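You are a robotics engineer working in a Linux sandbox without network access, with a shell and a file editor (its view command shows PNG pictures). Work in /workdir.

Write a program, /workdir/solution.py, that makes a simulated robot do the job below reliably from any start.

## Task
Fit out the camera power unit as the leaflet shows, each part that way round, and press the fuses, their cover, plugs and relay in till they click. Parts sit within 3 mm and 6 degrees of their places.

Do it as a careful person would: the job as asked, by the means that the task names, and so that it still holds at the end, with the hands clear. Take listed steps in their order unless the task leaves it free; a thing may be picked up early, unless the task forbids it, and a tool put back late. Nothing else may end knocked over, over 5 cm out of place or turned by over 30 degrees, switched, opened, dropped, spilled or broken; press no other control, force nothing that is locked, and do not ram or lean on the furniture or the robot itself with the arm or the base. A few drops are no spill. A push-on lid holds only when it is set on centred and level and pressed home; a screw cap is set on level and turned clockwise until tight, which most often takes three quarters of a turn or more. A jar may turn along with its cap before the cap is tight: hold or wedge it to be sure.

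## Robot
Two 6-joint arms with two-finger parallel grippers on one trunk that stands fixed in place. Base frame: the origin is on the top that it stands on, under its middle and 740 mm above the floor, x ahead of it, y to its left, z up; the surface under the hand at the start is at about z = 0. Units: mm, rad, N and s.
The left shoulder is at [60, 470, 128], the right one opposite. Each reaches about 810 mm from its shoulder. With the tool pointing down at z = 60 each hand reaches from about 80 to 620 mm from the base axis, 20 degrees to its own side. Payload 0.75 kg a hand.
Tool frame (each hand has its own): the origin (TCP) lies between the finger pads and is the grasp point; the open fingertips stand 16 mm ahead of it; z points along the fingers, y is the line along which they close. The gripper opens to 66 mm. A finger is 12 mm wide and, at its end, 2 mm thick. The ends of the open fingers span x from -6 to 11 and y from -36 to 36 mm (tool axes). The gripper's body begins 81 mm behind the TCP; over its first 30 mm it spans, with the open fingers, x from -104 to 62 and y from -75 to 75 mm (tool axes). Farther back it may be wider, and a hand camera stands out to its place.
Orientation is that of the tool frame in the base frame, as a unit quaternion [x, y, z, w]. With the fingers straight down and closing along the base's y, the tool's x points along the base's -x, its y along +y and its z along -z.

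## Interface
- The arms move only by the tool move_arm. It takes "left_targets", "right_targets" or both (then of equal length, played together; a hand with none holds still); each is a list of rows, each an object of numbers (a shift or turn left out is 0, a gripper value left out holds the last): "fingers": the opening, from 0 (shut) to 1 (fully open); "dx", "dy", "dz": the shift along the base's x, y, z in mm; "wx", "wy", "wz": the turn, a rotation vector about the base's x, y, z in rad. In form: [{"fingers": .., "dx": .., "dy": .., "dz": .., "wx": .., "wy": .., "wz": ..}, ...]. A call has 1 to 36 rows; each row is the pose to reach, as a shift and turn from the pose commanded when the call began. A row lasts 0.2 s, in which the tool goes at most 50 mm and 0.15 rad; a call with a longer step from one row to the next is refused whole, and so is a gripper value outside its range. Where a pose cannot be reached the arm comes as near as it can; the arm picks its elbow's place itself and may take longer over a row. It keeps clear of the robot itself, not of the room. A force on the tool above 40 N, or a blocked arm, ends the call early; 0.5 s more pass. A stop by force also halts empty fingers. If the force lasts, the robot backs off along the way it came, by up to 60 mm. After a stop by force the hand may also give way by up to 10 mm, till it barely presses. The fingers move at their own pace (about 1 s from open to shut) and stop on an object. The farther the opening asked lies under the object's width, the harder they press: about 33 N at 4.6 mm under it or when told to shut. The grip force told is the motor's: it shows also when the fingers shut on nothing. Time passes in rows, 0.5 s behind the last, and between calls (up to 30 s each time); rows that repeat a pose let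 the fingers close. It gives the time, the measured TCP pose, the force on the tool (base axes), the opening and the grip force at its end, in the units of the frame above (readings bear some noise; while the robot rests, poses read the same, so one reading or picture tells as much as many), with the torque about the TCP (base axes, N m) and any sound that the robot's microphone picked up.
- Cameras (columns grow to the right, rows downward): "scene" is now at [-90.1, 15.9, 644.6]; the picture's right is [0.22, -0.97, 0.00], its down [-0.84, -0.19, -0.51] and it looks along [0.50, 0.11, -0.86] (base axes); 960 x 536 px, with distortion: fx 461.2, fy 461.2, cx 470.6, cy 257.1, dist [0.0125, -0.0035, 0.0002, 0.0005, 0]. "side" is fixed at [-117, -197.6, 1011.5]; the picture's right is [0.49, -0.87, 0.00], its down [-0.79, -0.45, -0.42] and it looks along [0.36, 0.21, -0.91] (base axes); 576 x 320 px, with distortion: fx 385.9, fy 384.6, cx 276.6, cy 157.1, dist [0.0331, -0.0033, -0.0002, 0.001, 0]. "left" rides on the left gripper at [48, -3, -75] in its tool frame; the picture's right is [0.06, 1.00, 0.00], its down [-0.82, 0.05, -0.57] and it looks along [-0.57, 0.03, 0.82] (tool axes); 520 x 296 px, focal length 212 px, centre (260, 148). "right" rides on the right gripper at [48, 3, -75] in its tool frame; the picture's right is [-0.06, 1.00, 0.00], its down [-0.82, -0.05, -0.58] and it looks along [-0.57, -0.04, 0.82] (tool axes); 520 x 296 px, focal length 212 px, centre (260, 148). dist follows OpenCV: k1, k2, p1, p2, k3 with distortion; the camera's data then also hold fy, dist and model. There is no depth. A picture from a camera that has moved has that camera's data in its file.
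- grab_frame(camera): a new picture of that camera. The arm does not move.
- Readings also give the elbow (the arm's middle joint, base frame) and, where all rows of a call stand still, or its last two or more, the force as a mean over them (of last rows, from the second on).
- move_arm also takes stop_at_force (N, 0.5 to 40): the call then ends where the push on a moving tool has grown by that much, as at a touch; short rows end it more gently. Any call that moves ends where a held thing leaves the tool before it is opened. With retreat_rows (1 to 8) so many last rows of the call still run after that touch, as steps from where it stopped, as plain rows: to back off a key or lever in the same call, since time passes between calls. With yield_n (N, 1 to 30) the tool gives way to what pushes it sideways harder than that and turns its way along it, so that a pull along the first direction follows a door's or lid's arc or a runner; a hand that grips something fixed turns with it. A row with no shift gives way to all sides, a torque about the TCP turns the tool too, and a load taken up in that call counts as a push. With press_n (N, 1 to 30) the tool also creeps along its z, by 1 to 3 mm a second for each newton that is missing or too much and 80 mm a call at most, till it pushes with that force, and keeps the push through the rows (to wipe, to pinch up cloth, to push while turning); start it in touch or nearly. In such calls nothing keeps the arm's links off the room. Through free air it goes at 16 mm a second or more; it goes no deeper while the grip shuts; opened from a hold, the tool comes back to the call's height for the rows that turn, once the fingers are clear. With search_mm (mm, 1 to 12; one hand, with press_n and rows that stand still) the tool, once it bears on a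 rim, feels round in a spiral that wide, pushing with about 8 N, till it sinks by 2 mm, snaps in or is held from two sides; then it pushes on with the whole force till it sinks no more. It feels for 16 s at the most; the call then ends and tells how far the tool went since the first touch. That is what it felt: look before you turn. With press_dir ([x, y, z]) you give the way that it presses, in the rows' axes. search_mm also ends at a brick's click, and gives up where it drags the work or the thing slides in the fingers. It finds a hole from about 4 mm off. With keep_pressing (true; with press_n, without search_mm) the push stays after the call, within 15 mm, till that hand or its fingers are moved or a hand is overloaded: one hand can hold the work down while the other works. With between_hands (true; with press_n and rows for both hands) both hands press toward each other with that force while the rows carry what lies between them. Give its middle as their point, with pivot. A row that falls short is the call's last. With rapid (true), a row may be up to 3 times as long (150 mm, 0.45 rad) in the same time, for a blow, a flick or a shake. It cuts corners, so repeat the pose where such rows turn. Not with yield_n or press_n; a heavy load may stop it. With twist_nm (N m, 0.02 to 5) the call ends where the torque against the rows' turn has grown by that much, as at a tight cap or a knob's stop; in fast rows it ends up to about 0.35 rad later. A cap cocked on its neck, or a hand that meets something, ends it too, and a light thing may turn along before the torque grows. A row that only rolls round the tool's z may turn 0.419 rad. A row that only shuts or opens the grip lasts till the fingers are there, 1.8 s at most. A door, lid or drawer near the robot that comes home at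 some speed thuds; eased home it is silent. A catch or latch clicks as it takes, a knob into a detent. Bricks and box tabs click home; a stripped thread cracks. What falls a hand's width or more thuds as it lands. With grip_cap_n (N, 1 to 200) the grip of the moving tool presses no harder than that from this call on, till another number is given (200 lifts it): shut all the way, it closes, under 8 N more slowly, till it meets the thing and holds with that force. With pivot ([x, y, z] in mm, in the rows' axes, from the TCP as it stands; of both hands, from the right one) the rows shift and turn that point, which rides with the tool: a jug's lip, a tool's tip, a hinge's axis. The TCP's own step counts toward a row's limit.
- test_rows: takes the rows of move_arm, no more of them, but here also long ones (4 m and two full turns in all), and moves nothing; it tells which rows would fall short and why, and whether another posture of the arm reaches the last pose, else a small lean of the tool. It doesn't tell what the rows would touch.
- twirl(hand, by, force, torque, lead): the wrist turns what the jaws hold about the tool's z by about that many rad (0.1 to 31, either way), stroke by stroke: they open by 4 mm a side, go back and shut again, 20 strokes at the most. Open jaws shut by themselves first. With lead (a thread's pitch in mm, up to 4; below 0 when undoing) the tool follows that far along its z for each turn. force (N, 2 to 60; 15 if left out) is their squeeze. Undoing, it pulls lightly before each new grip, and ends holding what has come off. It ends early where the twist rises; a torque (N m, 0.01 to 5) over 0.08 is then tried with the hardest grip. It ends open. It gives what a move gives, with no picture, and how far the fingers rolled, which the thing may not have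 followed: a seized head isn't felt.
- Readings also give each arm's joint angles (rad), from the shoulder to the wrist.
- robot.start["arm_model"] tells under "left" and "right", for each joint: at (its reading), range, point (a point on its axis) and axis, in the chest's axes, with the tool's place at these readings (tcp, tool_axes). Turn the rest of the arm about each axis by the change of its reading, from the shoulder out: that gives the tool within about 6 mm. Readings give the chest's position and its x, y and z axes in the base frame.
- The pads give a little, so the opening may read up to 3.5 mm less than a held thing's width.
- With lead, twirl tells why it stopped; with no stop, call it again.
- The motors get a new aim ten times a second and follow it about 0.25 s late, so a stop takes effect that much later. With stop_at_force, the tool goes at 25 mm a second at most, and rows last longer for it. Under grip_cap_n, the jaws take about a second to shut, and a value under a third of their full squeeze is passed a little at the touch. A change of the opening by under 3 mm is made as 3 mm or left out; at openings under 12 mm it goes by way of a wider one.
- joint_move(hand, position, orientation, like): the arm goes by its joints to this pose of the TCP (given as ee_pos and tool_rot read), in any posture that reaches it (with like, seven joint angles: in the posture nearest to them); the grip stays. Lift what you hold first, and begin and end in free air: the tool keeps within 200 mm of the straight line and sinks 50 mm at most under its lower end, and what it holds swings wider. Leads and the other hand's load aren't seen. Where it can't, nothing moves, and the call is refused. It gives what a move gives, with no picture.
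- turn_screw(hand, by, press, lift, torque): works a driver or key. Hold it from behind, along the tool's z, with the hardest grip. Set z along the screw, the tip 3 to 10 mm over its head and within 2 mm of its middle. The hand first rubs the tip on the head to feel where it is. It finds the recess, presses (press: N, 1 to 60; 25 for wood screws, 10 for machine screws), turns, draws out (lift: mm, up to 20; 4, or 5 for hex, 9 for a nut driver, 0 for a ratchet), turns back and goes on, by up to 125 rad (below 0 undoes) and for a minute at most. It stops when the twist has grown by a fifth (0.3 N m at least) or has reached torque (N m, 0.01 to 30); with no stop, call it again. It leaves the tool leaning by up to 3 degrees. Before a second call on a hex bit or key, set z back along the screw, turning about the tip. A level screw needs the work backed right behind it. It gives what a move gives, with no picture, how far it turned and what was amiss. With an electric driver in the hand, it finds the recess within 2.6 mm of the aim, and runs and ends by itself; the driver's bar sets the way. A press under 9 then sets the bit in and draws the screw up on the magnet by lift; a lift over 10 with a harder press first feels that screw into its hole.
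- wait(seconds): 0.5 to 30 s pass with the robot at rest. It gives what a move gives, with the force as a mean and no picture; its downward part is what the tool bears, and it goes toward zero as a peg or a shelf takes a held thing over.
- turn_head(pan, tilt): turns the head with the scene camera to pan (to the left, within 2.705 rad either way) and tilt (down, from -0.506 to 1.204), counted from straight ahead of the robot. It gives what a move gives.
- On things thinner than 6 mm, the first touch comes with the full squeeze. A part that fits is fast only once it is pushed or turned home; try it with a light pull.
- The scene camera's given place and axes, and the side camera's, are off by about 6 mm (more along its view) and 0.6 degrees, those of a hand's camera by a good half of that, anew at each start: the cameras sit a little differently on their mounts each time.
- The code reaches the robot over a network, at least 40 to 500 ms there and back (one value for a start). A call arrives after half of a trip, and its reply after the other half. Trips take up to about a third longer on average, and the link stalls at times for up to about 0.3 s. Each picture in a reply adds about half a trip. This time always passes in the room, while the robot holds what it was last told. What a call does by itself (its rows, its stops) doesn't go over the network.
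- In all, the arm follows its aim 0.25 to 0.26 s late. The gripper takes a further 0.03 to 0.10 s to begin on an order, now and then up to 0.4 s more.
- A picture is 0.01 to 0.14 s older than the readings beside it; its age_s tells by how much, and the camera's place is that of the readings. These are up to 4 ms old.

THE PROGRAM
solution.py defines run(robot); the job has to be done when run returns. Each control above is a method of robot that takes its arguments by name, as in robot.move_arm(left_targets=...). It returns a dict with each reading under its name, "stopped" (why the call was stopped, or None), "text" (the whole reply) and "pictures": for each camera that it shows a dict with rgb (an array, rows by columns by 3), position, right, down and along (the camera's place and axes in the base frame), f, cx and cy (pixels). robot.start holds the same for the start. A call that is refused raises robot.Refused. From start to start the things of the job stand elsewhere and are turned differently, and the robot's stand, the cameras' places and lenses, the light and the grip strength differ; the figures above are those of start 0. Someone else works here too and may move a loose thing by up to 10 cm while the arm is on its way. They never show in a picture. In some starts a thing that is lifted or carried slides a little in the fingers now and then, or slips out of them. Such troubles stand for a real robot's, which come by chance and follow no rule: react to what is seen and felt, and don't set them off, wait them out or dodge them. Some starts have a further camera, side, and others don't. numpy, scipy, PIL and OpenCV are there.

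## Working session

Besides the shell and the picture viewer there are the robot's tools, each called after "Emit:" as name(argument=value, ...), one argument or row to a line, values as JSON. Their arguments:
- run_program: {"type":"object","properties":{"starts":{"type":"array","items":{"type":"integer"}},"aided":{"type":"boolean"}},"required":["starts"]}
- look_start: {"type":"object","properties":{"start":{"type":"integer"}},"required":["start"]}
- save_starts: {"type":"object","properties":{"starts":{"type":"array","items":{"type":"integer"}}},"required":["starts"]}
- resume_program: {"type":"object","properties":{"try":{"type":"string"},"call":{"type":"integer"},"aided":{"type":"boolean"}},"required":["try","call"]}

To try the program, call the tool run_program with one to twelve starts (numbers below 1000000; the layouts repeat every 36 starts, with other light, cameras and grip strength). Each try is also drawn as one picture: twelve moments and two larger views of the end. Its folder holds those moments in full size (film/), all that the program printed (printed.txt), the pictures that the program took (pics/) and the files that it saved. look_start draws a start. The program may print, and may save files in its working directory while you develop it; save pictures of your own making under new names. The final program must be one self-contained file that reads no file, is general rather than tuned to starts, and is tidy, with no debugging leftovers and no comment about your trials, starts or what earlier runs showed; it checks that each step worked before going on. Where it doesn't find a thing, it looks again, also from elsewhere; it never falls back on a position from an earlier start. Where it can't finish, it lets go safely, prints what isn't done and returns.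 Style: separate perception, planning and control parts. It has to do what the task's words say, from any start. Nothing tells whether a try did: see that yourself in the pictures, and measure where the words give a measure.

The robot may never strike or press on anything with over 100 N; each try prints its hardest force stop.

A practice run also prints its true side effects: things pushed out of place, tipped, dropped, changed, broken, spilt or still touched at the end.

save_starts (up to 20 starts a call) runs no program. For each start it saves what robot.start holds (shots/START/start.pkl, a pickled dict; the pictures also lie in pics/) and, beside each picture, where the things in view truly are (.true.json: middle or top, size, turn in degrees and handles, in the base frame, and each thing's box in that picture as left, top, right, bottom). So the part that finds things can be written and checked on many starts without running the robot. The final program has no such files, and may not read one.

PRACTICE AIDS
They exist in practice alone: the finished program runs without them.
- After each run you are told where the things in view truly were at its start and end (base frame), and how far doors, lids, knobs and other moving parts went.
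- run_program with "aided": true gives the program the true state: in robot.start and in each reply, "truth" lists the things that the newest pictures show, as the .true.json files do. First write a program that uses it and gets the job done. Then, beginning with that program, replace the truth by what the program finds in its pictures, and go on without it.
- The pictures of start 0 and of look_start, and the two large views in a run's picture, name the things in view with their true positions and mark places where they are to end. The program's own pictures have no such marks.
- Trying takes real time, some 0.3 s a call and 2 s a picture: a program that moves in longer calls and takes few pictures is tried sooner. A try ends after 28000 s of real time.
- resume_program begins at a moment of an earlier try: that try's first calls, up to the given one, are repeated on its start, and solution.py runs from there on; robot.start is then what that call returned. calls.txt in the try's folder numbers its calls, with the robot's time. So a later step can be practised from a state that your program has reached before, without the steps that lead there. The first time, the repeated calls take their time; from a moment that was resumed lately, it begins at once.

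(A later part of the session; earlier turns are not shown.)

```bash
cd /workdir && cat src/46_survey.py src/48_scene.py
```

```text
CELL = 2.0
GROUND = np.stack(np.meshgrid(np.arange(-70, 760, CELL), np.arange(-640, 700, CELL), 3.0, indexing="ij"), -1)[:, :, 0]
INSIDE = (np.indices((5, 5, 5)).reshape(3, -1).T + 0.7) / 5.4


def blurred(image, millimetres):
    image = np.asarray(image, "f4")
    if millimetres < 16:
        return cv2.GaussianBlur(image, (0, 0), millimetres / CELL)
    small = cv2.resize(image, None, fx=0.25, fy=0.25, interpolation=cv2.INTER_AREA)
    return cv2.resize(cv2.GaussianBlur(small, (0, 0), millimetres / CELL / 4), image.shape[1::-1])


def grown(mask, millimetres):
    """A mask widened, or with a negative width narrowed."""
    disc = cv2.getStructuringElement(cv2.MORPH_ELLIPSE, (2 * round(abs(millimetres) / CELL) + 1,) * 2)
    return (cv2.dilate if millimetres > 0 else cv2.erode)(mask.astype("u1"), disc) > 0


def patches(mask, least_area):
    """The connected pieces of a mask, the largest first."""
    _, labels, stats, _ = cv2.connectedComponentsWithStats(mask.astype("u1"))
    areas = stats[1:, cv2.CC_STAT_AREA] * CELL ** 2
    return [labels == label + 1 for label in np.argsort(-areas) if areas[label] >= least_area]


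def hull(mask):
    return cv2.fillConvexPoly(np.zeros(mask.shape, "u1"), cv2.convexHull(cv2.findNonZero(mask.astype("u1"))), 1) > 0


def tones(colours):
    """Colours as the logarithm of brightness and two chromas that don't change with the light."""
    bright = np.maximum(colours[..., :1], 0) + 3
    return np.concatenate([np.log(bright), colours[..., 1:] / bright], -1)


class Overview:
    """A picture spread out over the table, each cell with its tone relative to the bare table round it."""

    def __init__(self, picture):
        self.picture, self.pixels = picture, picture.project(GROUND)[0]
        self.seen = picture.shows(GROUND, 10)
        tone = tones(blurred(picture.sample(self.pixels), 1.2))
        smooth = blurred(tone, 2.0)
        near = self.seen & (abs(GROUND[..., 0] - 250) < 250) & (abs(GROUND[..., 1]) < 420)
        grey = near & (np.linalg.norm(smooth[..., 1:], axis=2) < 0.25)
        table = np.median(smooth[grey], axis=0) if grey.any() else np.zeros(3)
        grain = blurred(abs(tone[..., 0] - blurred(tone[..., 0], 4.0)), 3.0)
        even = self.seen & (grain < 0.012 + 2.5 * np.median(grain[grey if grey.any() else ...]))
        for step in range(6):
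            self.bare = (even if step else even & near) & np.all(abs(smooth - table) < (0.25, 0.06, 0.06), axis=2)
            self.bare = grown(grown(self.bare, -4), 4)
            weight = self.bare[..., None]
            table = np.dstack([(blurred(smooth[..., i] * self.bare, width) + 1e-3 * np.broadcast_to(table, tone.shape)[..., i])
                               / (blurred(weight, width) + 1e-3) for i, width in enumerate((30, 120, 120))])
        self.tone = tone - table

    def covered(self, things, margin=3):
        """The cells that these things stand on or hide."""
        return self.picture.sample(self.pixels, self.picture.mask_of(things, margin).astype("f4")) > 0.5

    def filled(self, shape, pose):
        """The share of a thing's place where something other than the bare table shows."""
        points = apply(pose, shape.low[0] + (shape.high[0] - shape.low[0]) * INSIDE)
        cells = (self.picture.point_at(self.picture.project(points)[0], GROUND[0, 0, 2]) - GROUND[0, 0])[:, 1::-1] / CELL
        return 1 - self.picture.sample(cells, self.bare.astype("f4")).mean()

    def coloured(self, colour, spread=0.22):
        """How much each cell has of a colour, about 1 at the most; a grey goes by darkness alone."""
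        wanted = tones(OPPONENT @ colour)
        strength, chroma = np.linalg.norm(wanted[1:]), np.linalg.norm(self.tone[..., 1:], axis=2)
        dark = np.clip(-self.tone[..., 0] / 0.7, 0, 1) * self.seen
        if strength < 0.1:
            return dark ** 2 * (chroma < 0.12)
        off = np.arccos(np.clip(self.tone[..., 1:] @ wanted[1:] / (strength * chroma + 1e-6), -1, 1))
        amount = np.exp(-0.5 * (off / spread) ** 2) * np.minimum(chroma / strength, strength / (chroma + 1e-6)) * self.seen
        return amount if strength > 0.4 else amount * np.minimum(2 * dark, 1)

    def seeds(self, kind, allowed, count):
        """The places that stand out most by the colour of a kind of part, long stripes aside."""
        size = kind.shape.high[kind.marker] - kind.shape.low[kind.marker]
        amount, length = blurred(self.coloured(kind.colour), 2.0), int((1.3 * size.max() + 25) / CELL)
        amount -= np.maximum(*(cv2.morphologyEx(amount, cv2.MORPH_OPEN, np.ones(line)) for line in ((1, length), (length, 1))))
        score = blurred(amount * allowed, np.median(size) / 3.5)
        cells = np.argwhere((score > 0.025) & (score >= cv2.dilate(score, np.ones((int(0.6 * size.max() / CELL) * 2 + 1,) * 2))))
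        cells = sorted(map(tuple, cells), key=lambda cell: -score[cell])[:count]
        return [self.picture.point_at(self.pixels[cell], size.min() / 2 if kind.small else kind.shape.centre[2]) for cell in cells]


def colour_match(picture, kind, pose):
    """How well the colour of what lies at this pose suits the kind, from 0 to 1."""
    low, high = kind.shape.low[kind.marker], kind.shape.high[kind.marker]
    pixels = picture.project(apply(pose, low + (high - low) * INSIDE))[0]
    drawn = picture.render(kind.shape, pose, pixels)[1]
    own = np.linalg.norm(tones(drawn)[:, 1:] - tones(OPPONENT @ kind.colour)[1:], axis=1) < 0.15
    seen, wanted = tones(picture.sample(pixels[own | ~own.any()]))[:, 1:], tones(OPPONENT @ kind.colour)[1:]
    seen, strength = np.median(seen, axis=0), np.linalg.norm(wanted)
    along = seen @ unit(wanted)
    misses = (along - 0.7 * strength) / (0.25 * strength + 0.08), np.linalg.norm(seen - along * unit(wanted)) / (0.2 * along + 0.06)
    return float(np.exp(-0.5 * np.sum(np.square(misses))))


def spot_parts(overview, kind, allowed, count):
    """Where parts of a kind seem to be: (score, pose), the likeliest first."""
    found, marker = [], (kind.shape.low[kind.marker] + kind.shape.high[kind.marker]) / 2
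    for seed in overview.seeds(kind, allowed, count):
        poses = [shift(*(seed - apply(pose, marker))[:2]) @ pose for pose in resting_poses(kind, 20 if kind.small else 8, False)]
        for reach in (7,) if kind.small else (45, 15):
            matches = match_looks(overview.picture, kind.shape, poses, reach)
            score, pose = max(((score * overview.filled(kind.shape, pose) ** 0.5, pose) for score, pose in matches),
                              key=lambda match: match[0])
            poses = [pose @ turn(2, yaw * DEG) for yaw in range(-9, 10, 3)]
        found.append((score * colour_match(overview.picture, kind, pose) ** 0.4, pose))
    return found


def find_parts(overview, parts, allowed, missed, least):
    """A pose for as many of the parts as show. The big ones go first, as they bear patches in the small ones' colours.

    A place where a closer look has missed a kind, given as (kind, point), counts for less.
    """
    found = {}
    for small in (False, True):
        options = []
        for kind in dict.fromkeys(part.kind for part in parts if part.kind.small == small):
            for score, pose in spot_parts(overview, kind, allowed, 3 + sum(part.kind is kind for part in parts)):
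                thing = Thing(kind.shape, pose)
                score -= 0.25 * sum(other is kind and np.linalg.norm((thing.centre - point)[:2]) < 18 for other, point in missed)
                options.append((score, kind, thing))
        for score, kind, thing in sorted(options, key=lambda option: -option[0]):
            part = next((part for part in parts if part.kind is kind and part not in found), None)
            apart = [other.shape.distances(apply(inverse(other.pose), [thing.centre]))[0] > 4 for other in found.values()]
            if part is not None and score > least and all(apart):
                found[part] = thing
                thing.score = score  #dev
        allowed = allowed & ~overview.covered(found.values(), 2)
    trace("  spotted", *["%s %d (%d %d)" % (p.kind.name[:4], 100 * t.score, *t.centre[:2]) for p, t in found.items()])  #dev
    return {part: thing.pose for part, thing in found.items()}


LEVEL = belief([8, 8, 0.05], [1e-4, 1e-4, 0.1])


def find_flat(picture, shape, places, degrees, reach):
    """The pose of a thing that stands level near one of the places, or None."""
    options = [option for place in places for option in
               match_looks(picture, shape, [shift(*place[:2]) @ turn(2, yaw * DEG) for yaw in degrees], reach)]
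    score, pose = max(options, key=lambda option: option[0], default=(0.0, None))
    return fit_edges([picture], shape, pose, LEVEL, (5, 4, 3, 2, 2)).pose if score > 0.45 else None


def find_chassis(overview):
    boards = patches(grown(overview.coloured(BOARD_GREEN, 0.3) > 0.3, 4), 6000)
    return find_flat(overview.picture, CHASSIS, [GROUND[board].mean(0) for board in boards[:2]], range(0, 360, 6), 75)


def camera_step(picture, seen, true):
    """How far a fixed camera is off its given place, from a picture that shows the chassis at `seen`."""
    prior = held_at(belief(6, 0.008), picture.pose[:3, 3] - true[:3, 3])
    return true @ inverse(fit_edges([picture], CHASSIS, seen, prior, (3, 2, 2, 2), anchor=true).pose)


def find_boards(overview):
    """The fuse stand, if it is in sight, and the other wooden boards with what they carry."""
    wood = grown(grown(overview.coloured(WOOD, 0.16) > 0.5, -2), 2) & (GROUND[..., 0] < 520) & (GROUND[..., 1] < 400)
    boards = [hull(grown(grown(board, -10), 10)) for board in patches(grown(grown(wood, 16), -16), 6000)]
    stand = find_flat(overview.picture, STAND, [GROUND[board].mean(0) for board in boards], range(-12, 13, 4), 25)
    things = [] if stand is None else [Thing(STAND, stand, 2.0)]
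    for board in boards:
        middle, size, degrees = cv2.minAreaRect(overview.picture.point_at(overview.pixels[board], 8.0)[:, :2].astype("f4"))
        if stand is None or np.linalg.norm(middle - stand[:2, 3]) > 70:
            shape = Shape(box(0, 0, *size, 0, 8, WOOD) + box(0, 0, size[0] - 22, size[1] - 22, 8, 32, WOOD))
            things.append(Thing(shape, shift(*middle) @ turn(2, degrees * DEG), 2.0))
    return things


def find_leaflet(picture):
    pose = shift(520, 130)
    for reach, width, span in ((220, 70, 0), (30, 130, 9), (10, 200, 3)):
        poses = [pose @ turn(2, yaw * DEG) @ LEAFLET_LEAN for yaw in np.unique(np.linspace(-span, span, 7))]
        score, leaning = max(match_looks(picture, LEAFLET, poses, reach, width), key=lambda match: match[0])
        pose = leaning @ inverse(LEAFLET_LEAN)
    return [Thing(LEAFLET, leaning, 6.0)] if score > 0.4 else []


def find_wall(overview):
    """The wall on the left, where the grey top ends in a warm colour."""
    rows = abs(GROUND[:, 0, 0] - 400) < 200
    warm = (np.median(overview.tone[rows, :, 2], axis=0) > 0.08) & (GROUND[0, :, 1] > 480)
    return [Thing(Shape(box(300, 50, 1500, 100, 0, 900, WOOD)), shift(0, GROUND[0, warm.argmax(), 1]), 8.0)] if warm.any() else []


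def find_clutter(overview, known):
    """All else on the table, in strips: what reaches to the far rim stands tall and leans away, the rest lies low."""
    other = grown(grown(overview.seen & ~overview.bare & ~overview.covered(known, 5), -7), 7)
    things = []
    for patch in patches(grown(grown(other, 14), -14), 900):
        boxes, tall = [], patch[-5].any()
        for column in range(0, patch.shape[1], 10):
            near, far = (pick(GROUND[patch[:, column:column + 10].any(1), 0, 0], default=None) for pick in (min, max))
            if near is not None:
                y = GROUND[0, column, 1] + 4.5 * CELL
                boxes += box((near + far) / 2, y, far - near + CELL, 10 * CELL, 0, 90 if tall else 55, BLACK)
                boxes += box(near + 120, y, 120, 10 * CELL, 90, 270, BLACK) * bool(tall)
        things.append(Thing(Shape(boxes, 50), np.eye(4), 4.0))
    return things


class Scene:
    """What is known of the table."""

    def __init__(self):
        self.parts, self.chassis, self.fixtures = parts_in_order(), Thing(CHASSIS), fixtures()
        self.cover = next(part for part in self.parts if part.kind.name == "fuse cover")
        self.scenery, self.clutter, self.missed = [], [], []
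        self.camera_step, self.picture, self.first_tones = np.eye(4), None, None

    def things(self, skip=()):
        everything = self.fixtures + [self.chassis] + self.scenery + self.parts + self.clutter
        return [thing for thing in everything if thing.pose is not None and thing not in skip]

    def seated(self):
        return [part for part in self.parts if part.seated]

    def within_reach(self):
        """The seated parts, but for the fuses once their cover is on."""
        return [part for part in self.seated() if not (self.cover.seated and part.kind.thin)]

    def stand(self):
        return [thing for thing in self.scenery if thing.shape is STAND]

    def place_chassis(self, pose):
        for part in self.seated():
            part.pose = pose @ inverse(self.chassis.pose) @ part.pose
        self.chassis.pose = pose

    def anchor(self, chassis):
        """Sets the head's camera right by the chassis' true pose, and reads its last picture again."""
        self.camera_step = camera_step(self.picture, self.chassis.pose, chassis)
        self.chassis.pose, self.first_tones = chassis, None
        self.update(self.picture)

    def open_cells(self, overview, skip=()):
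        """The cells where a loose part may show."""
        known = [thing for thing in self.things(skip) if thing not in self.clutter + self.stand()]
        return ~overview.covered(known, 1) & (GROUND[..., 1] > -430) & (GROUND[..., 0] < 640)

    def update(self, picture):
        """Takes in a picture from the head."""
        picture.pose = self.camera_step @ picture.pose
        self.picture, overview = picture, Overview(picture.without(self.fixtures))
        keep("survey", picture)  #dev
        self._follow_chassis(overview)
        self.scenery = find_boards(overview) + find_leaflet(picture) + find_wall(overview)
        self.first_tones = overview.tone if self.first_tones is None else self.first_tones
        changed = grown(np.linalg.norm(blurred(overview.tone - self.first_tones, 3.0), axis=2) > 0.15, 6)
        loose = [part for part in self.parts if not part.seated]
        allowed = self.open_cells(overview, loose) | (changed & self.open_cells(overview, loose + [self.chassis]))
        found = find_parts(overview, loose, allowed, self.missed, 0.3)
        for part in loose:
            part.pose, part.doubt = found.get(part), 2.0
        self.clutter = find_clutter(overview, self.things(self.clutter))

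    def _follow_chassis(self, overview):
        if self.chassis.pose is not None:
            fit = fit_edges([overview.picture.without(self.seated())], CHASSIS, self.chassis.pose, LEVEL, (3, 2, 2))
            trace("  chassis from the head", fit.share, fit.count, step_between(self.chassis.pose, fit.pose) * D)  #dev
            if fit.share > 0.6:
                return self.place_chassis(fit.pose)
        found = find_chassis(overview)
        if found is not None:
            self.place_chassis(found)

    def sight_chassis(self, picture):
        """Measures the chassis in a picture from the hand; False if it doesn't show where it was thought to be."""
        picture = picture.without([part for part in self.parts if part.pose is not None])
        fit = fit_edges([picture], CHASSIS, self.chassis.pose, belief(4, 0.01), (6, 4, 3, 2, 2))
        if fit.share < 0.6:
            fit = fit_edges([picture], CHASSIS, slide_edges(picture, CHASSIS, self.chassis.pose, 30), belief(6, 0.03), (8, 6, 4, 3, 2, 2))
        trace("    chassis", fit.share, fit.count, step_between(self.chassis.pose, fit.pose) * D)  #dev
        if fit.share < 0.6 or fit.count < 12:
            return False
        self.place_chassis(fit.pose)
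        return True

    def sight_neighbours(self, pictures, part):
        """Measures the stand and the chassis anew where the part lies close to them."""
        others = [other for other in self.parts if other.pose is not None]
        for thing in self.stand() + [self.chassis]:
            if thing.shape.distances(apply(inverse(thing.pose), [part.centre]))[0] < part.shape.size.max() / 2 + 30:
                fit = fit_edges([picture.without(others) for picture in pictures], thing.shape, thing.pose, belief(3, 0.01),
                                (7, 5, 3, 2, 2))
                trace("    neighbour", fit.share, fit.count, step_between(thing.pose, fit.pose) * D)  #dev
                if fit.share > 0.6 and thing is self.chassis:
                    self.place_chassis(fit.pose)
                elif fit.share > 0.6:
                    thing.pose, thing.doubt = fit.pose, 0.0
```

```bash
cd /workdir && cat src/50_planning.py src/52_grips.py; cat dev/devtools.py
```

```text
# ======================================================================================
# Planning
# ======================================================================================

FINGER_SECTIONS = np.array([[0.0, -2.6, 9.4, 1.8], [3.4, -2.6, 9.4, 2.0], [36.0, -14.5, 15.3, 17.6],
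                            [52.0, -20.0, 22.0, 24.0], [71.0, -27.0, 30.0, 36.0], [97.0, -27.0, 30.0, 42.0]])
TIP_CORNERS = np.array([[-2.6, 0.0, 16.0], [9.4, 0.0, 16.0]])
TIP = TIP_CORNERS.mean(0)


def finger_balls():
    """Balls (x, y, z, radius) that cover a finger, with y counted from its pad."""
    balls = []
    for back in (0, 3, 6, 9.5, 14, 19, 25, 33, 43, 55, 68, 83):
        low, high, thick = (np.interp(back, FINGER_SECTIONS[:, 0], column) for column in FINGER_SECTIONS.T[1:])
        balls += [(x, y, 16 - back, 0.06 * back) for x in np.linspace(low, high, 3) for y in (0, thick)]
    return np.array(balls)


def housing_balls():
    balls = [(0, 0, z, 38) for z in (-135, -165, -200)]
    for low, high in (((-22, -75, -111), (22, 75, -81)), ((-104, -21, -135), (-60, 21, -92)), ((26, -18, -100), (62, 18, -66))):
        axes = [np.linspace(start, end, int((end - start) / 19) + 2) for start, end in zip(low, high)]
        balls += [(*point, 4) for point in np.stack(np.meshgrid(*axes), -1).reshape(-1, 3)]
    return np.array(balls)


FINGER_BALLS, HOUSING_BALLS = finger_balls(), housing_balls()


def hand_balls(gap):
    fingers = FINGER_BALLS + [0, gap / 2, 0, 0]
    return np.vstack([fingers, fingers * [1, -1, 1, 1], HOUSING_BALLS])


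def load_balls(shape, grip):
    """Balls that cover a held part, in the tool's frame."""
    axes = [np.linspace(low, high, int((high - low) / 14) + 2) for low, high in shape.bounds.T]
    points = apply(inverse(grip), np.stack(np.meshgrid(*axes), -1).reshape(-1, 3))
    return np.c_[points, np.ones(len(points))]


def clearances(things, points, radii):
    """How far each ball keeps off the things, up to 30 mm."""
    least = np.full(len(points), 30.0)
    low, high = points.min(0) - 80, points.max(0) + 80
    for thing in things:
        corners = apply(thing.pose, thing.shape.corners)
        if np.all(corners.max(0) > low) and np.all(corners.min(0) < high):
            local, bounds = apply(inverse(thing.pose), points), thing.shape.bounds
            near = np.flatnonzero(np.maximum(bounds[0] - local, local - bounds[1]).max(1) - radii < 30 + thing.doubt)
            least[near] = np.minimum(least[near], thing.shape.distances(local[near]) - radii[near] - thing.doubt)
    return least


def strain(q):
    """A cost of a posture: it grows toward the joints' limits and a straight wrist or elbow, and is infinite beyond."""
    if q is None or q[4] < 0.25 or q[2] < 0.72 or np.any(abs(q - JOINT_LIMITS.mean(1)) > np.ptp(JOINT_LIMITS, axis=1) / 2 - 0.05):
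        return np.inf
    return 3 * max(0, 0.7 - q[4]) + 2 * max(0, 1.0 - q[2]) + 2 * max(0, q[2] - 2.6) + 2 * max(0, abs(q[5]) - 2.7)


def straight_path(kinematics, start, end, speed):
    """The joint readings along a straight move that starts and ends slowly; None where the arm can't follow."""
    step = step_between(start, end)
    rows = int(1.5 * max(np.linalg.norm(step[:3]), 300 * np.linalg.norm(step[3:])) / speed) + 1
    path = [kinematics.true_joints(moved(start, step * share)) for share in eased(rows)]
    if any(q is None for q in path) or (rows > 1 and abs(np.diff(path, axis=0)).max() > 0.6):
        return None
    return path


class Planner:
    """Finds postures and ways for one arm among the things on the table."""

    def __init__(self, kinematics, scene):
        self.kinematics, self.scene = kinematics, scene

    def clearance(self, path, balls, skip=()):
        """For each posture, how far the arm and these balls on its tool keep off the things, the table and itself."""
        things = self.scene.things(skip)
        points, own = [], []
        for q in path:
            frames = self.kinematics.frames(q)
            shoulder, elbow, wrist = frames[1][:3, 3], frames[2][:3, 3], frames[3][:3, 3]
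            hand = apply(self.kinematics.true_pose(q), balls[:, :3])
            bend = apply(frames[1], UPPER_ARM * [0, 0, 1])
            points.append(np.vstack([hand, np.linspace(elbow, wrist, 7), np.linspace(bend, shoulder, 6)[:3]]))
            upper_arm = np.linspace(elbow, shoulder, 8)[2:]
            own.append((np.linalg.norm(hand[:, None] - upper_arm, axis=2).min(1) - balls[:, 3]).min() - 48)
        points, radii = np.vstack(points), np.tile(np.r_[balls[:, 3], 45, np.full(6, 34), 45, 38, 34], len(path))
        least = np.minimum(clearances(things, points, radii), np.where(radii < 0.7, points[:, 2] + 4, points[:, 2] - radii))
        return np.minimum(least.reshape(len(path), -1).min(1), own)

    def posture(self, pose):
        q = self.kinematics.true_joints(pose)
        return q if strain(q) < np.inf else None

    def room_at(self, poses, gap, skip=()):
        """The least clearance of the hand at these poses; minus infinity where one is out of reach."""
        path = [self.posture(pose) for pose in poses]
        return -np.inf if any(q is None for q in path) else self.clearance(path, hand_balls(gap), skip).min()

    def _swing(self, start, end, speed):
        """From joints to joints, without sinking under the heights at the ends."""
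        ends = self.kinematics.true_pose(start), self.kinematics.true_pose(end)
        rows = int(1.5 * max(np.linalg.norm(ends[1][:3, 3] - ends[0][:3, 3]), 300 * abs(end - start).max()) / speed) + 1
        path = []
        for share in eased(rows):
            q = start + (end - start) * share
            pose = self.kinematics.true_pose(q)
            level = self.posture(shift(z=ends[0][2, 3] * (1 - share) + ends[1][2, 3] * share - pose[2, 3]) @ pose)
            path.append(q if level is None or abs(level - q).max() > 0.5 else level)
        return path

    def _ways(self, start, goal, speed):
        ends = self.kinematics.true_pose(start), self.kinematics.true_pose(goal)
        middle = (start + goal) / 2
        vias = [np.r_[middle[0] + aside, shoulder, elbow, 0, 1.5, middle[5]]
                for aside in (0, -0.35, 0.35) for shoulder, elbow in ((-0.1, 1.7), (-0.2, 1.3), (0.2, 1.1))]
        for via in [None] + vias:
            for height in (0, 50, 70, 90, 115, 150, 200, 260):
                tops = [shift(z=max(0, height - pose[2, 3])) @ pose for pose in ends]
                up = straight_path(self.kinematics, ends[0], tops[0], 0.7 * speed)
                down = straight_path(self.kinematics, tops[1], ends[1], 0.6 * speed)
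                over = self.posture(tops[1])
                if up is not None and down is not None and over is not None:
                    stops = [up[-1], over] if via is None else [up[-1], via, over]
                    yield up + [q for pair in zip(stops, stops[1:]) for q in self._swing(*pair, speed)] + down

    def route(self, start, pose, balls, margin, speed, skip=()):
        """The lowest way to a pose that keeps the margin, but for near its ends; None if there is none."""
        goal = self.posture(pose)
        if goal is None:
            return None
        at_ends = self.clearance([start, goal], balls, skip)
        for path in self._ways(start, goal, speed):
            fine = [q for before, after in zip([start] + path, path) for q in ((before + after) / 2, after)]
            tips = np.array([self.kinematics.true_pose(q)[:3, 3] for q in [start] + fine])
            gone = np.cumsum(np.linalg.norm(np.diff(tips, axis=0), axis=1))
            needed = np.minimum(np.minimum(at_ends[0] + 0.1 * gone, at_ends[1] + 0.1 * (gone[-1] - gone)) - 1.5, margin)
            if all(np.all(self.clearance(fine[first::4], balls, skip) >= needed[first::4]) for first in range(min(4, len(fine)))):
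                return path
        return None

    def views(self, point, distance, tilts=(-10, 0, 15), margin=14.0, skip=()):
        """Poses from which the camera sees a point past the fingers, with their joint readings."""
        mount = self.kinematics.mount
        sight = mount[:3, 3] + mount[:3, :3] @ unit(np.array([0, -0.08, 1.0])) * distance
        things, found = self.scene.things(skip), []
        for yaw in np.arange(12) * 30 * DEG:
            for tilt in tilts:
                pose = shift(*point) @ turn(2, yaw) @ turn(1, tilt * DEG) @ DOWN @ shift(*-sight)
                q = self.posture(pose)
                if q is not None and self.clearance([q], hand_balls(FULL_GAP))[0] > margin:
                    ray = np.linspace(point, apply(pose, mount[:3, 3]), 16)[1:]
                    found.append(View(pose, q, unit(ray[-1] - point), min(0, clearances(things, ray, np.full(15, 8.0)).min())))
        return found


@dataclass
class View:
    pose: np.ndarray
    q: np.ndarray
    toward: np.ndarray
    blocked: float


def best_view(views, q, earlier=()):
    """A view with nothing in the way, near the present posture and from another side than the earlier ones."""
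    def cost(view):
        alike = max((view.toward @ toward for toward in earlier), default=0.0)
        return strain(view.q) - 0.3 * view.blocked + 0.4 * abs(view.q - q).max() + 12 * max(0, alike - 0.72)
    return min(views, key=cost, default=None)


def spread_views(views, q, count):
    """So many views that differ most in their joints, in an order that keeps the ways short."""
    if not views:
        return []
    weights = np.array([3.0, 2.5, 2.5, 1.0, 1.3, 0.6])
    chosen = [min(views, key=lambda view: abs(view.q - q).max())]
    while len(chosen) < min(count, len(views)):
        chosen.append(max(views, key=lambda view: min(np.linalg.norm((view.q - other.q) * weights) for other in chosen)
                          - strain(view.q)))
    order = [chosen.pop(0)]
    while chosen:
        order.append(chosen.pop(int(np.argmin([abs(view.q - order[-1].q).max() for view in chosen]))))
    return order


@dataclass
class Grip:
    """A way to hold a part: the tool's pose in the part's frame, and the width between the pads."""
    pose: np.ndarray
    width: float
    depth: float
    cost: float
    fitting: bool


def grips_on(kind, pose):
    """The ways to hold a part that lies like this; with the fitting ones it can be put into its seat."""
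    low, high = kind.shape.low[0], kind.shape.high[0]
    centre = (low + high) / 2 if kind.small else kind.shape.centre
    upward = int(abs(pose[2, :3]).argmax())
    up = np.eye(3)[upward] * np.sign(pose[2, upward])
    grips = []
    for across in (axis for axis in range(3) if axis != upward and kind.shape.size[axis] < FULL_GAP - 8):
        width = kind.shape.size[across]
        for closing in (np.eye(3)[across], -np.eye(3)[across]):
            along = np.cross(closing, up)
            length, height = abs(along) @ (high - low), abs(up) @ (high - low)
            frame = make_pose(np.where(closing, kind.shape.centre, centre), np.c_[along, closing, up])
            awkward = 0.0 if across == 1 else 1.0 if across == 0 else 2.0 + 20 / height
            full = min(kind.grip_depth, height - 0.3)
            for depth in (full, 0.65 * full):
                tilts = [(tilt, -0.5 * depth * np.tan(tilt * DEG), up[2] > 0) for tilt in (0, -15, 15, -30, 30, 40)]
                if along[2] < 0:
                    tilts += [(tilt, 0.2 * full - length / 2, True) for tilt in (-50, -44)]
                for tilt, forward, fitting in tilts:
                    tool = turn(1, tilt * DEG) @ DOWN
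                    corners = apply(tool, TIP_CORNERS)
                    lowest = corners[corners[:, 2].argmin()]
                    anchor = lowest[0] if tilt < -40 else corners[:, 0].mean()
                    tool = shift(forward - anchor, 0, height / 2 - depth - lowest[2]) @ tool
                    lean = 0.1 * (tilt + 50) if tilt < -40 else abs(tilt) / 25
                    grips.append(Grip(frame @ tool, width, depth, awkward + lean + 2 * (depth < full), fitting))
    return sorted(grips, key=lambda grip: grip.cost)


def opening_for(planner, part, pose, grip):
    """The widest useful opening with which the hand comes down over the part unhindered, and its clearance."""
    tool = pose @ grip.pose
    best = (-np.inf, 0.0)
    for slack in (7.0, 4.0, 2.5):
        gap = min(grip.width + 2 * slack, FULL_GAP)
        room = planner.room_at([tool, shift(z=grip.depth + 8) @ tool], gap, [part])
        best = max(best, (min(room, 1.5), gap))
        if room > 1.5 or room < -6:
            break
    return best[::-1]


def seats_of(part, chassis):
    return [chassis @ part.seat @ turn(2, 2 * np.pi * way / part.kind.ways_round) for way in range(part.kind.ways_round)]


def best_seat(planner, part, chassis, held, width):
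    """Which way round a part held like this goes into its seat best, and the cost of that."""
    options = []
    for way, seat in enumerate(seats_of(part, chassis)):
        tool = seat @ held
        poses = [shift(z=height) @ tool for height in (part.kind.entry, part.kind.rim + 20)]
        room = planner.room_at(poses, min(width + 8, FULL_GAP), [part])
        if room > -0.5:
            options.append((strain(planner.posture(poses[0])) + max(0, 1 - room / 2), way))
    return min(options, default=(np.inf, None))[::-1]


@dataclass
class Move:
    """One handling of a part: into its seat, or, where it has a place, onto the table."""
    side: str
    grip: Grip
    gap: float
    cost: float
    place: np.ndarray = None


def picks(planner, side, part, pose, fitting):
    """The moves that can begin on a part at this pose, about the cheapest first."""
    for grip in grips_on(part.kind, pose):
        q = planner.posture(pose @ grip.pose)
        if q is not None and (grip.fitting or not fitting):
            gap, room = opening_for(planner, part, pose, grip)
            if room > -2.5:
                yield Move(side, grip, gap, grip.cost + strain(q) + 2 * (1.5 - room) + max(0, 14 + grip.width - gap) / 8)


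def fitting_move(planner, part, pose, chassis):
    """The best way for the left hand to take the part from this pose straight into its seat."""
    best = None
    for move in picks(planner, "left", part, pose, True):
        if best is not None and move.grip.cost >= best.cost:
            break
        move.cost += best_seat(planner, part, chassis, move.grip.pose, move.grip.width)[1]
        if move.cost < (np.inf if best is None else best.cost):
            best = move
    return best


def free_spots(things, part, chassis):
    """Places on the table with room round them; the roomy ones near the chassis and between the arms come first."""
    spots = np.mgrid[120:441:20, -220:421:20, 5:6].reshape(3, -1).T.astype(float)
    room = clearances(things, spots, np.full(len(spots), np.linalg.norm(part.shape.size) / 2 + 18))
    costs = np.linalg.norm(spots - (chassis[:3, 3] + [-60, -90, 0]), axis=1) - 6 * room
    return spots[room > 0][np.argsort(costs[room > 0])] * [1, 1, 0]


def laid_flat(shape, pose):
    """The pose over the origin in which a thing rests on the side that is lowest now."""
    upward = int(abs(pose[2, :3]).argmax())
    up = np.eye(3)[upward] * np.sign(pose[2, upward])
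    return resting(shape, make_pose(rotation=Rotation.align_vectors([[0, 0, 1]], [up])[0].as_matrix()))


def spare_place(planner, part, origin, held, width):
    """Where to lay a held part down again, the same side up as at its origin."""
    for spot in free_spots(planner.scene.things([part]), part, planner.scene.chassis.pose):
        places = [shift(*spot) @ turn(2, yaw) @ laid_flat(part.shape, origin) for yaw in np.arange(12) * 30 * DEG]
        for place in sorted(places, key=lambda place: strain(planner.posture(place @ held)))[:3]:
            if planner.room_at([shift(z=4) @ place @ held], min(width + 12, FULL_GAP), [part]) > 3:
                return place
    return origin


def staging_move(planners, sides, part, chassis):
    """A move that lays the part down where the left hand can take it for its seat, or at least can take it."""
    moves = [move for side in sides for move in picks(planners[side], side, part, part.pose, False)]
    moves = sorted((move for move in moves if move.grip.cost < 8), key=lambda move: move.cost)[:6]
    if not moves:
        return None
    flat, left = laid_flat(part.shape, part.pose), planners["left"]
    spots = free_spots(left.scene.things([part]), part, chassis)
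    for final in (True, False):
        best = None
        for rank, spot in enumerate(spots):
            for yaw in np.arange(12) * 30 * DEG:
                place = shift(*spot) @ turn(2, yaw) @ flat
                able = [move for move in moves if (final or move.side == "right")
                        and planners[move.side].posture(place @ move.grip.pose) is not None]
                if not able:
                    continue
                onward = fitting_move(left, part, place, chassis) if final else next(picks(left, "left", part, place, False), None)
                for move in able if onward else ():
                    planner = planners[move.side]
                    cost = move.cost + onward.cost + strain(planner.posture(place @ move.grip.pose)) + 0.01 * rank
                    if (best is None or cost < best.cost) and opening_for(planner, part, place, move.grip)[1] >= 1.5:
                        best = Move(move.side, move.grip, move.gap, cost, place)
            if best is not None and best.cost - moves[0].cost < 1.0 + 0.05 * rank:
                break
        if best is not None:
            return best
    return None


def next_move(planners, sides, part, chassis):
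    """The part's next handling by one of these hands: straight into its seat if that is easy, else by way of the table."""
    move = fitting_move(planners["left"], part, part.pose, chassis) if "left" in sides else None
    if move is None or move.cost > 3:
        return staging_move(planners, sides, part, chassis) or move
    return move


def pressing_tool(planner, part, seat, q):
    """The tool's pose in the part's frame, and its opening, with both fingertips side by side on the part's top."""
    lengthwise = turn(2, 0.0 if part.shape.size[1] >= part.shape.size[0] else np.pi / 2)
    gap = min(0.45 * part.shape.size[:2].max(), 50.0)

    def cost(tool):
        joints = planner.posture(seat @ tool)
        if joints is None:
            return np.inf
        return strain(joints) + 0.2 * abs(joints - q).max() + max(0, 3 - planner.room_at([seat @ tool], gap, [part]))

    return min((shift(z=part.shape.size[2]) @ lengthwise @ turn(2, yaw) @ DOWN @ shift(*-TIP) for yaw in (0, np.pi)), key=cost), gap


import pickle,time,os,builtins
np.set_printoptions(precision=1,suppress=True,linewidth=220)
_T0=time.time(); _N=[0]; _R=[None]; D=np.array([1,1,1,57,57,57]); STATE=None
def trace(*a):
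    with open('trace.txt','a') as f: print('%4d %4d %3d'%(time.time()-_T0,_R[0].n if _R[0] else 0,_N[0]),*[round(float(x),2) if isinstance(x,(float,np.floating)) else x for x in a],file=f)
def keep(name,picture=None,items=(),**more):
    _N[0]+=1; os.makedirs('keep',exist_ok=True); d=dict(more,truth=_R[0].truth)
    if picture is not None: d.update(colours=picture.colours.astype('f2'),focal=picture.focal,centre=picture.centre,pose=picture.pose,hidden=np.packbits(picture.hidden),items=list(items))
    pickle.dump(d,open('keep/%03d_%s.pkl'%(_N[0],name.replace(' ','_')),'wb')); return _N[0]
def trace_text(reply):
    odd=[l for l in reply.get('text','').splitlines() if not l.startswith(('clock','left_','right_','chest','head pan','stops so far','hardest press','left joints allow','right joints allow','taken'))]
    if odd: trace('TEXT',' | '.join(odd).replace('; the commanded pose is now the measured one','')[:300])
class Counted:
    def __init__(s,robot): s._r=robot; s.n=0; s.start=robot.start if not STATE else dict(robot.start,pictures={h:dict(position=apply(make_pose(robot.start[h+'_ee_pos'],Rotation.from_quat(robot.start[h+'_tool_rot']).as_matrix()),Kinematics(h).read_mount[:3,3])) for h in ('left','right')}); s.Refused=robot.Refused; s.truth=None; s.chassis=[]; _R[0]=s
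    def __getattr__(s,name):
        f=getattr(s._r,name)
        def g(*a,**k):
            s.n+=1; r=f(*a,**k)
            if name=='grab_frame':
                s.truth=r.get('truth'); s.chassis=[t for t in s.truth or [] if t['name']=='power unit chassis'] or s.chassis
            return r
        return g
NAMES={'supply':'supply module','battery':'backup battery','plug':'output plug','relay':'blue relay'}
def truth_note(job,part):
    T=_R[0].truth
    if not T: return ''
    ch=[t for t in T if t['name']=='power unit chassis']; ts=[t for t in T if t['name']==NAMES.get(part.kind.name,part.kind.name)]
    if not ts or not ch: return ''
    C=shift(*ch[0]['centre'][:2])@turn(2,ch[0]['yaw']*DEG+np.pi/2); want=apply(C@part.seat,part.shape.centre)
    t=min(ts,key=lambda t:np.linalg.norm(np.array(t['centre'])-want)); return 'TRUE %s y%d t%d'%((np.array(t['centre'])-want).round(1),t['yaw'],t.get('tilt',0))
def _pack(t): return ({id(STAND):'stand',id(LEAFLET):'leaflet'}.get(id(t.shape)) or [(l,h,(60,60,60)) for l,h in zip(t.shape.low,t.shape.high)],t.pose,t.doubt)
def _unpack(b,T,u): return Thing(STAND if b=='stand' else LEAFLET if b=='leaflet' else Shape(b,50),T,u)
def checkpoint(name,job):
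    c,s=job.cell,job.scene; n=_R[0].n; os.makedirs('keep',exist_ok=True)
    d=dict(n=n,N=_N[0],arms={h:dict(errors=a.kinematics.errors,mount=a.kinematics.mount,rm=a.kinematics.read_mount,fs=a.friction.state.copy(),fd=a.friction.doubt.copy(),aim=a.aim,sure=a.sure,sounds=list(a.sounds)) for h,a in c.arms.items()},
           cal=set(c.calibrated),parked=set(c.parked),chassis=s.chassis.pose,step=s.camera_step,tones=None if s.first_tones is None else s.first_tones.astype('f2'),
           parts=[(p.pose,p.doubt,p.seat,p.seated,p.done,p.last_seen,p.clicked) for p in s.parts],scenery=[_pack(t) for t in s.scenery],clutter=[_pack(t) for t in s.clutter])
    h=job.hold; d['hold']=h and (h.arm.side,s.parts.index(h.part),(h.grip.pose,h.grip.width,h.grip.depth,h.grip.cost,h.grip.fitting),h.origin,h.grasp,h.tool)
    pickle.dump(d,open('keep/state_%d.pkl'%n,'wb')); trace('CHECKPOINT',n,name)
def restore(job,path):
    d=pickle.load(open(path,'rb')); c,s=job.cell,job.scene; s.chassis.pose=d['chassis']; c.calibrated,c.parked=d['cal'],d['parked']; s.camera_step=d['step']
    s.first_tones=None if d['tones'] is None else d['tones'].astype('f4')
    for h,x in d['arms'].items():
        a=c.arms[h]; a.kinematics.errors,a.kinematics.mount,a.friction.state,a.friction.doubt,a.aim,a.sure,a.sounds=x['errors'],x['mount'],x['fs'],x['fd'],x['aim'],x['sure'],x['sounds']; a.kinematics.read_mount=x.get('rm',a.kinematics.read_mount)
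    for p,x in zip(s.parts,d['parts']): p.pose,p.doubt,p.seat,p.seated,p.done,p.last_seen,p.clicked=(*x,x[4])[:7]
    s.scenery=[_unpack(*x) for x in d['scenery']]; s.clutter=[_unpack(*x) for x in d['clutter']]
    h=d.get('hold'); job.hold=h and Hold(c.arms[h[0]],s.parts[h[1]],Grip(*h[2]),*h[3:])
    return d
def resumed(job):
    if STATE: d=restore(job,STATE); _R[0].n=d['n']; _N[0]=d['N']
    return job

def judge(robot):
    robot.turn_head(pan=0.1,tilt=0.98); T=robot.grab_frame(camera='scene').get('truth')
    if not T: return
    pickle.dump(T,open('keep/end.pkl','wb'))
    if not robot.chassis: return
    ch=robot.chassis[0]; C=shift(*ch['centre'][:2])@turn(2,ch['yaw']*DEG+np.pi/2); bad=[]
    for p in parts_in_order():
        want=apply(C@p.seat,p.shape.centre); ts=[t for t in T if t['name']==NAMES.get(p.kind.name,p.kind.name)]
        if not ts: bad.append(p.kind.name+' unseen'); continue
        t=min(ts,key=lambda t:np.linalg.norm(np.array(t['centre'])-want)); off=np.array(t['centre'])-want
        yaw=t['yaw']-ch['yaw']; span=360/p.kind.ways_round; yaw=(yaw+span/2)%span-span/2
        if np.linalg.norm(off[:2])>2.5 or abs(off[2])>1.6 or t.get('tilt',0)>4 or abs(yaw)>4: bad.append('%s %s y%d t%d'%(p.kind.name,off.round(0),yaw,t.get('tilt',0)))
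    trace('VERDICT','GOOD' if not bad else 'BAD %d: '%len(bad)+'; '.join(bad[:3]))
```

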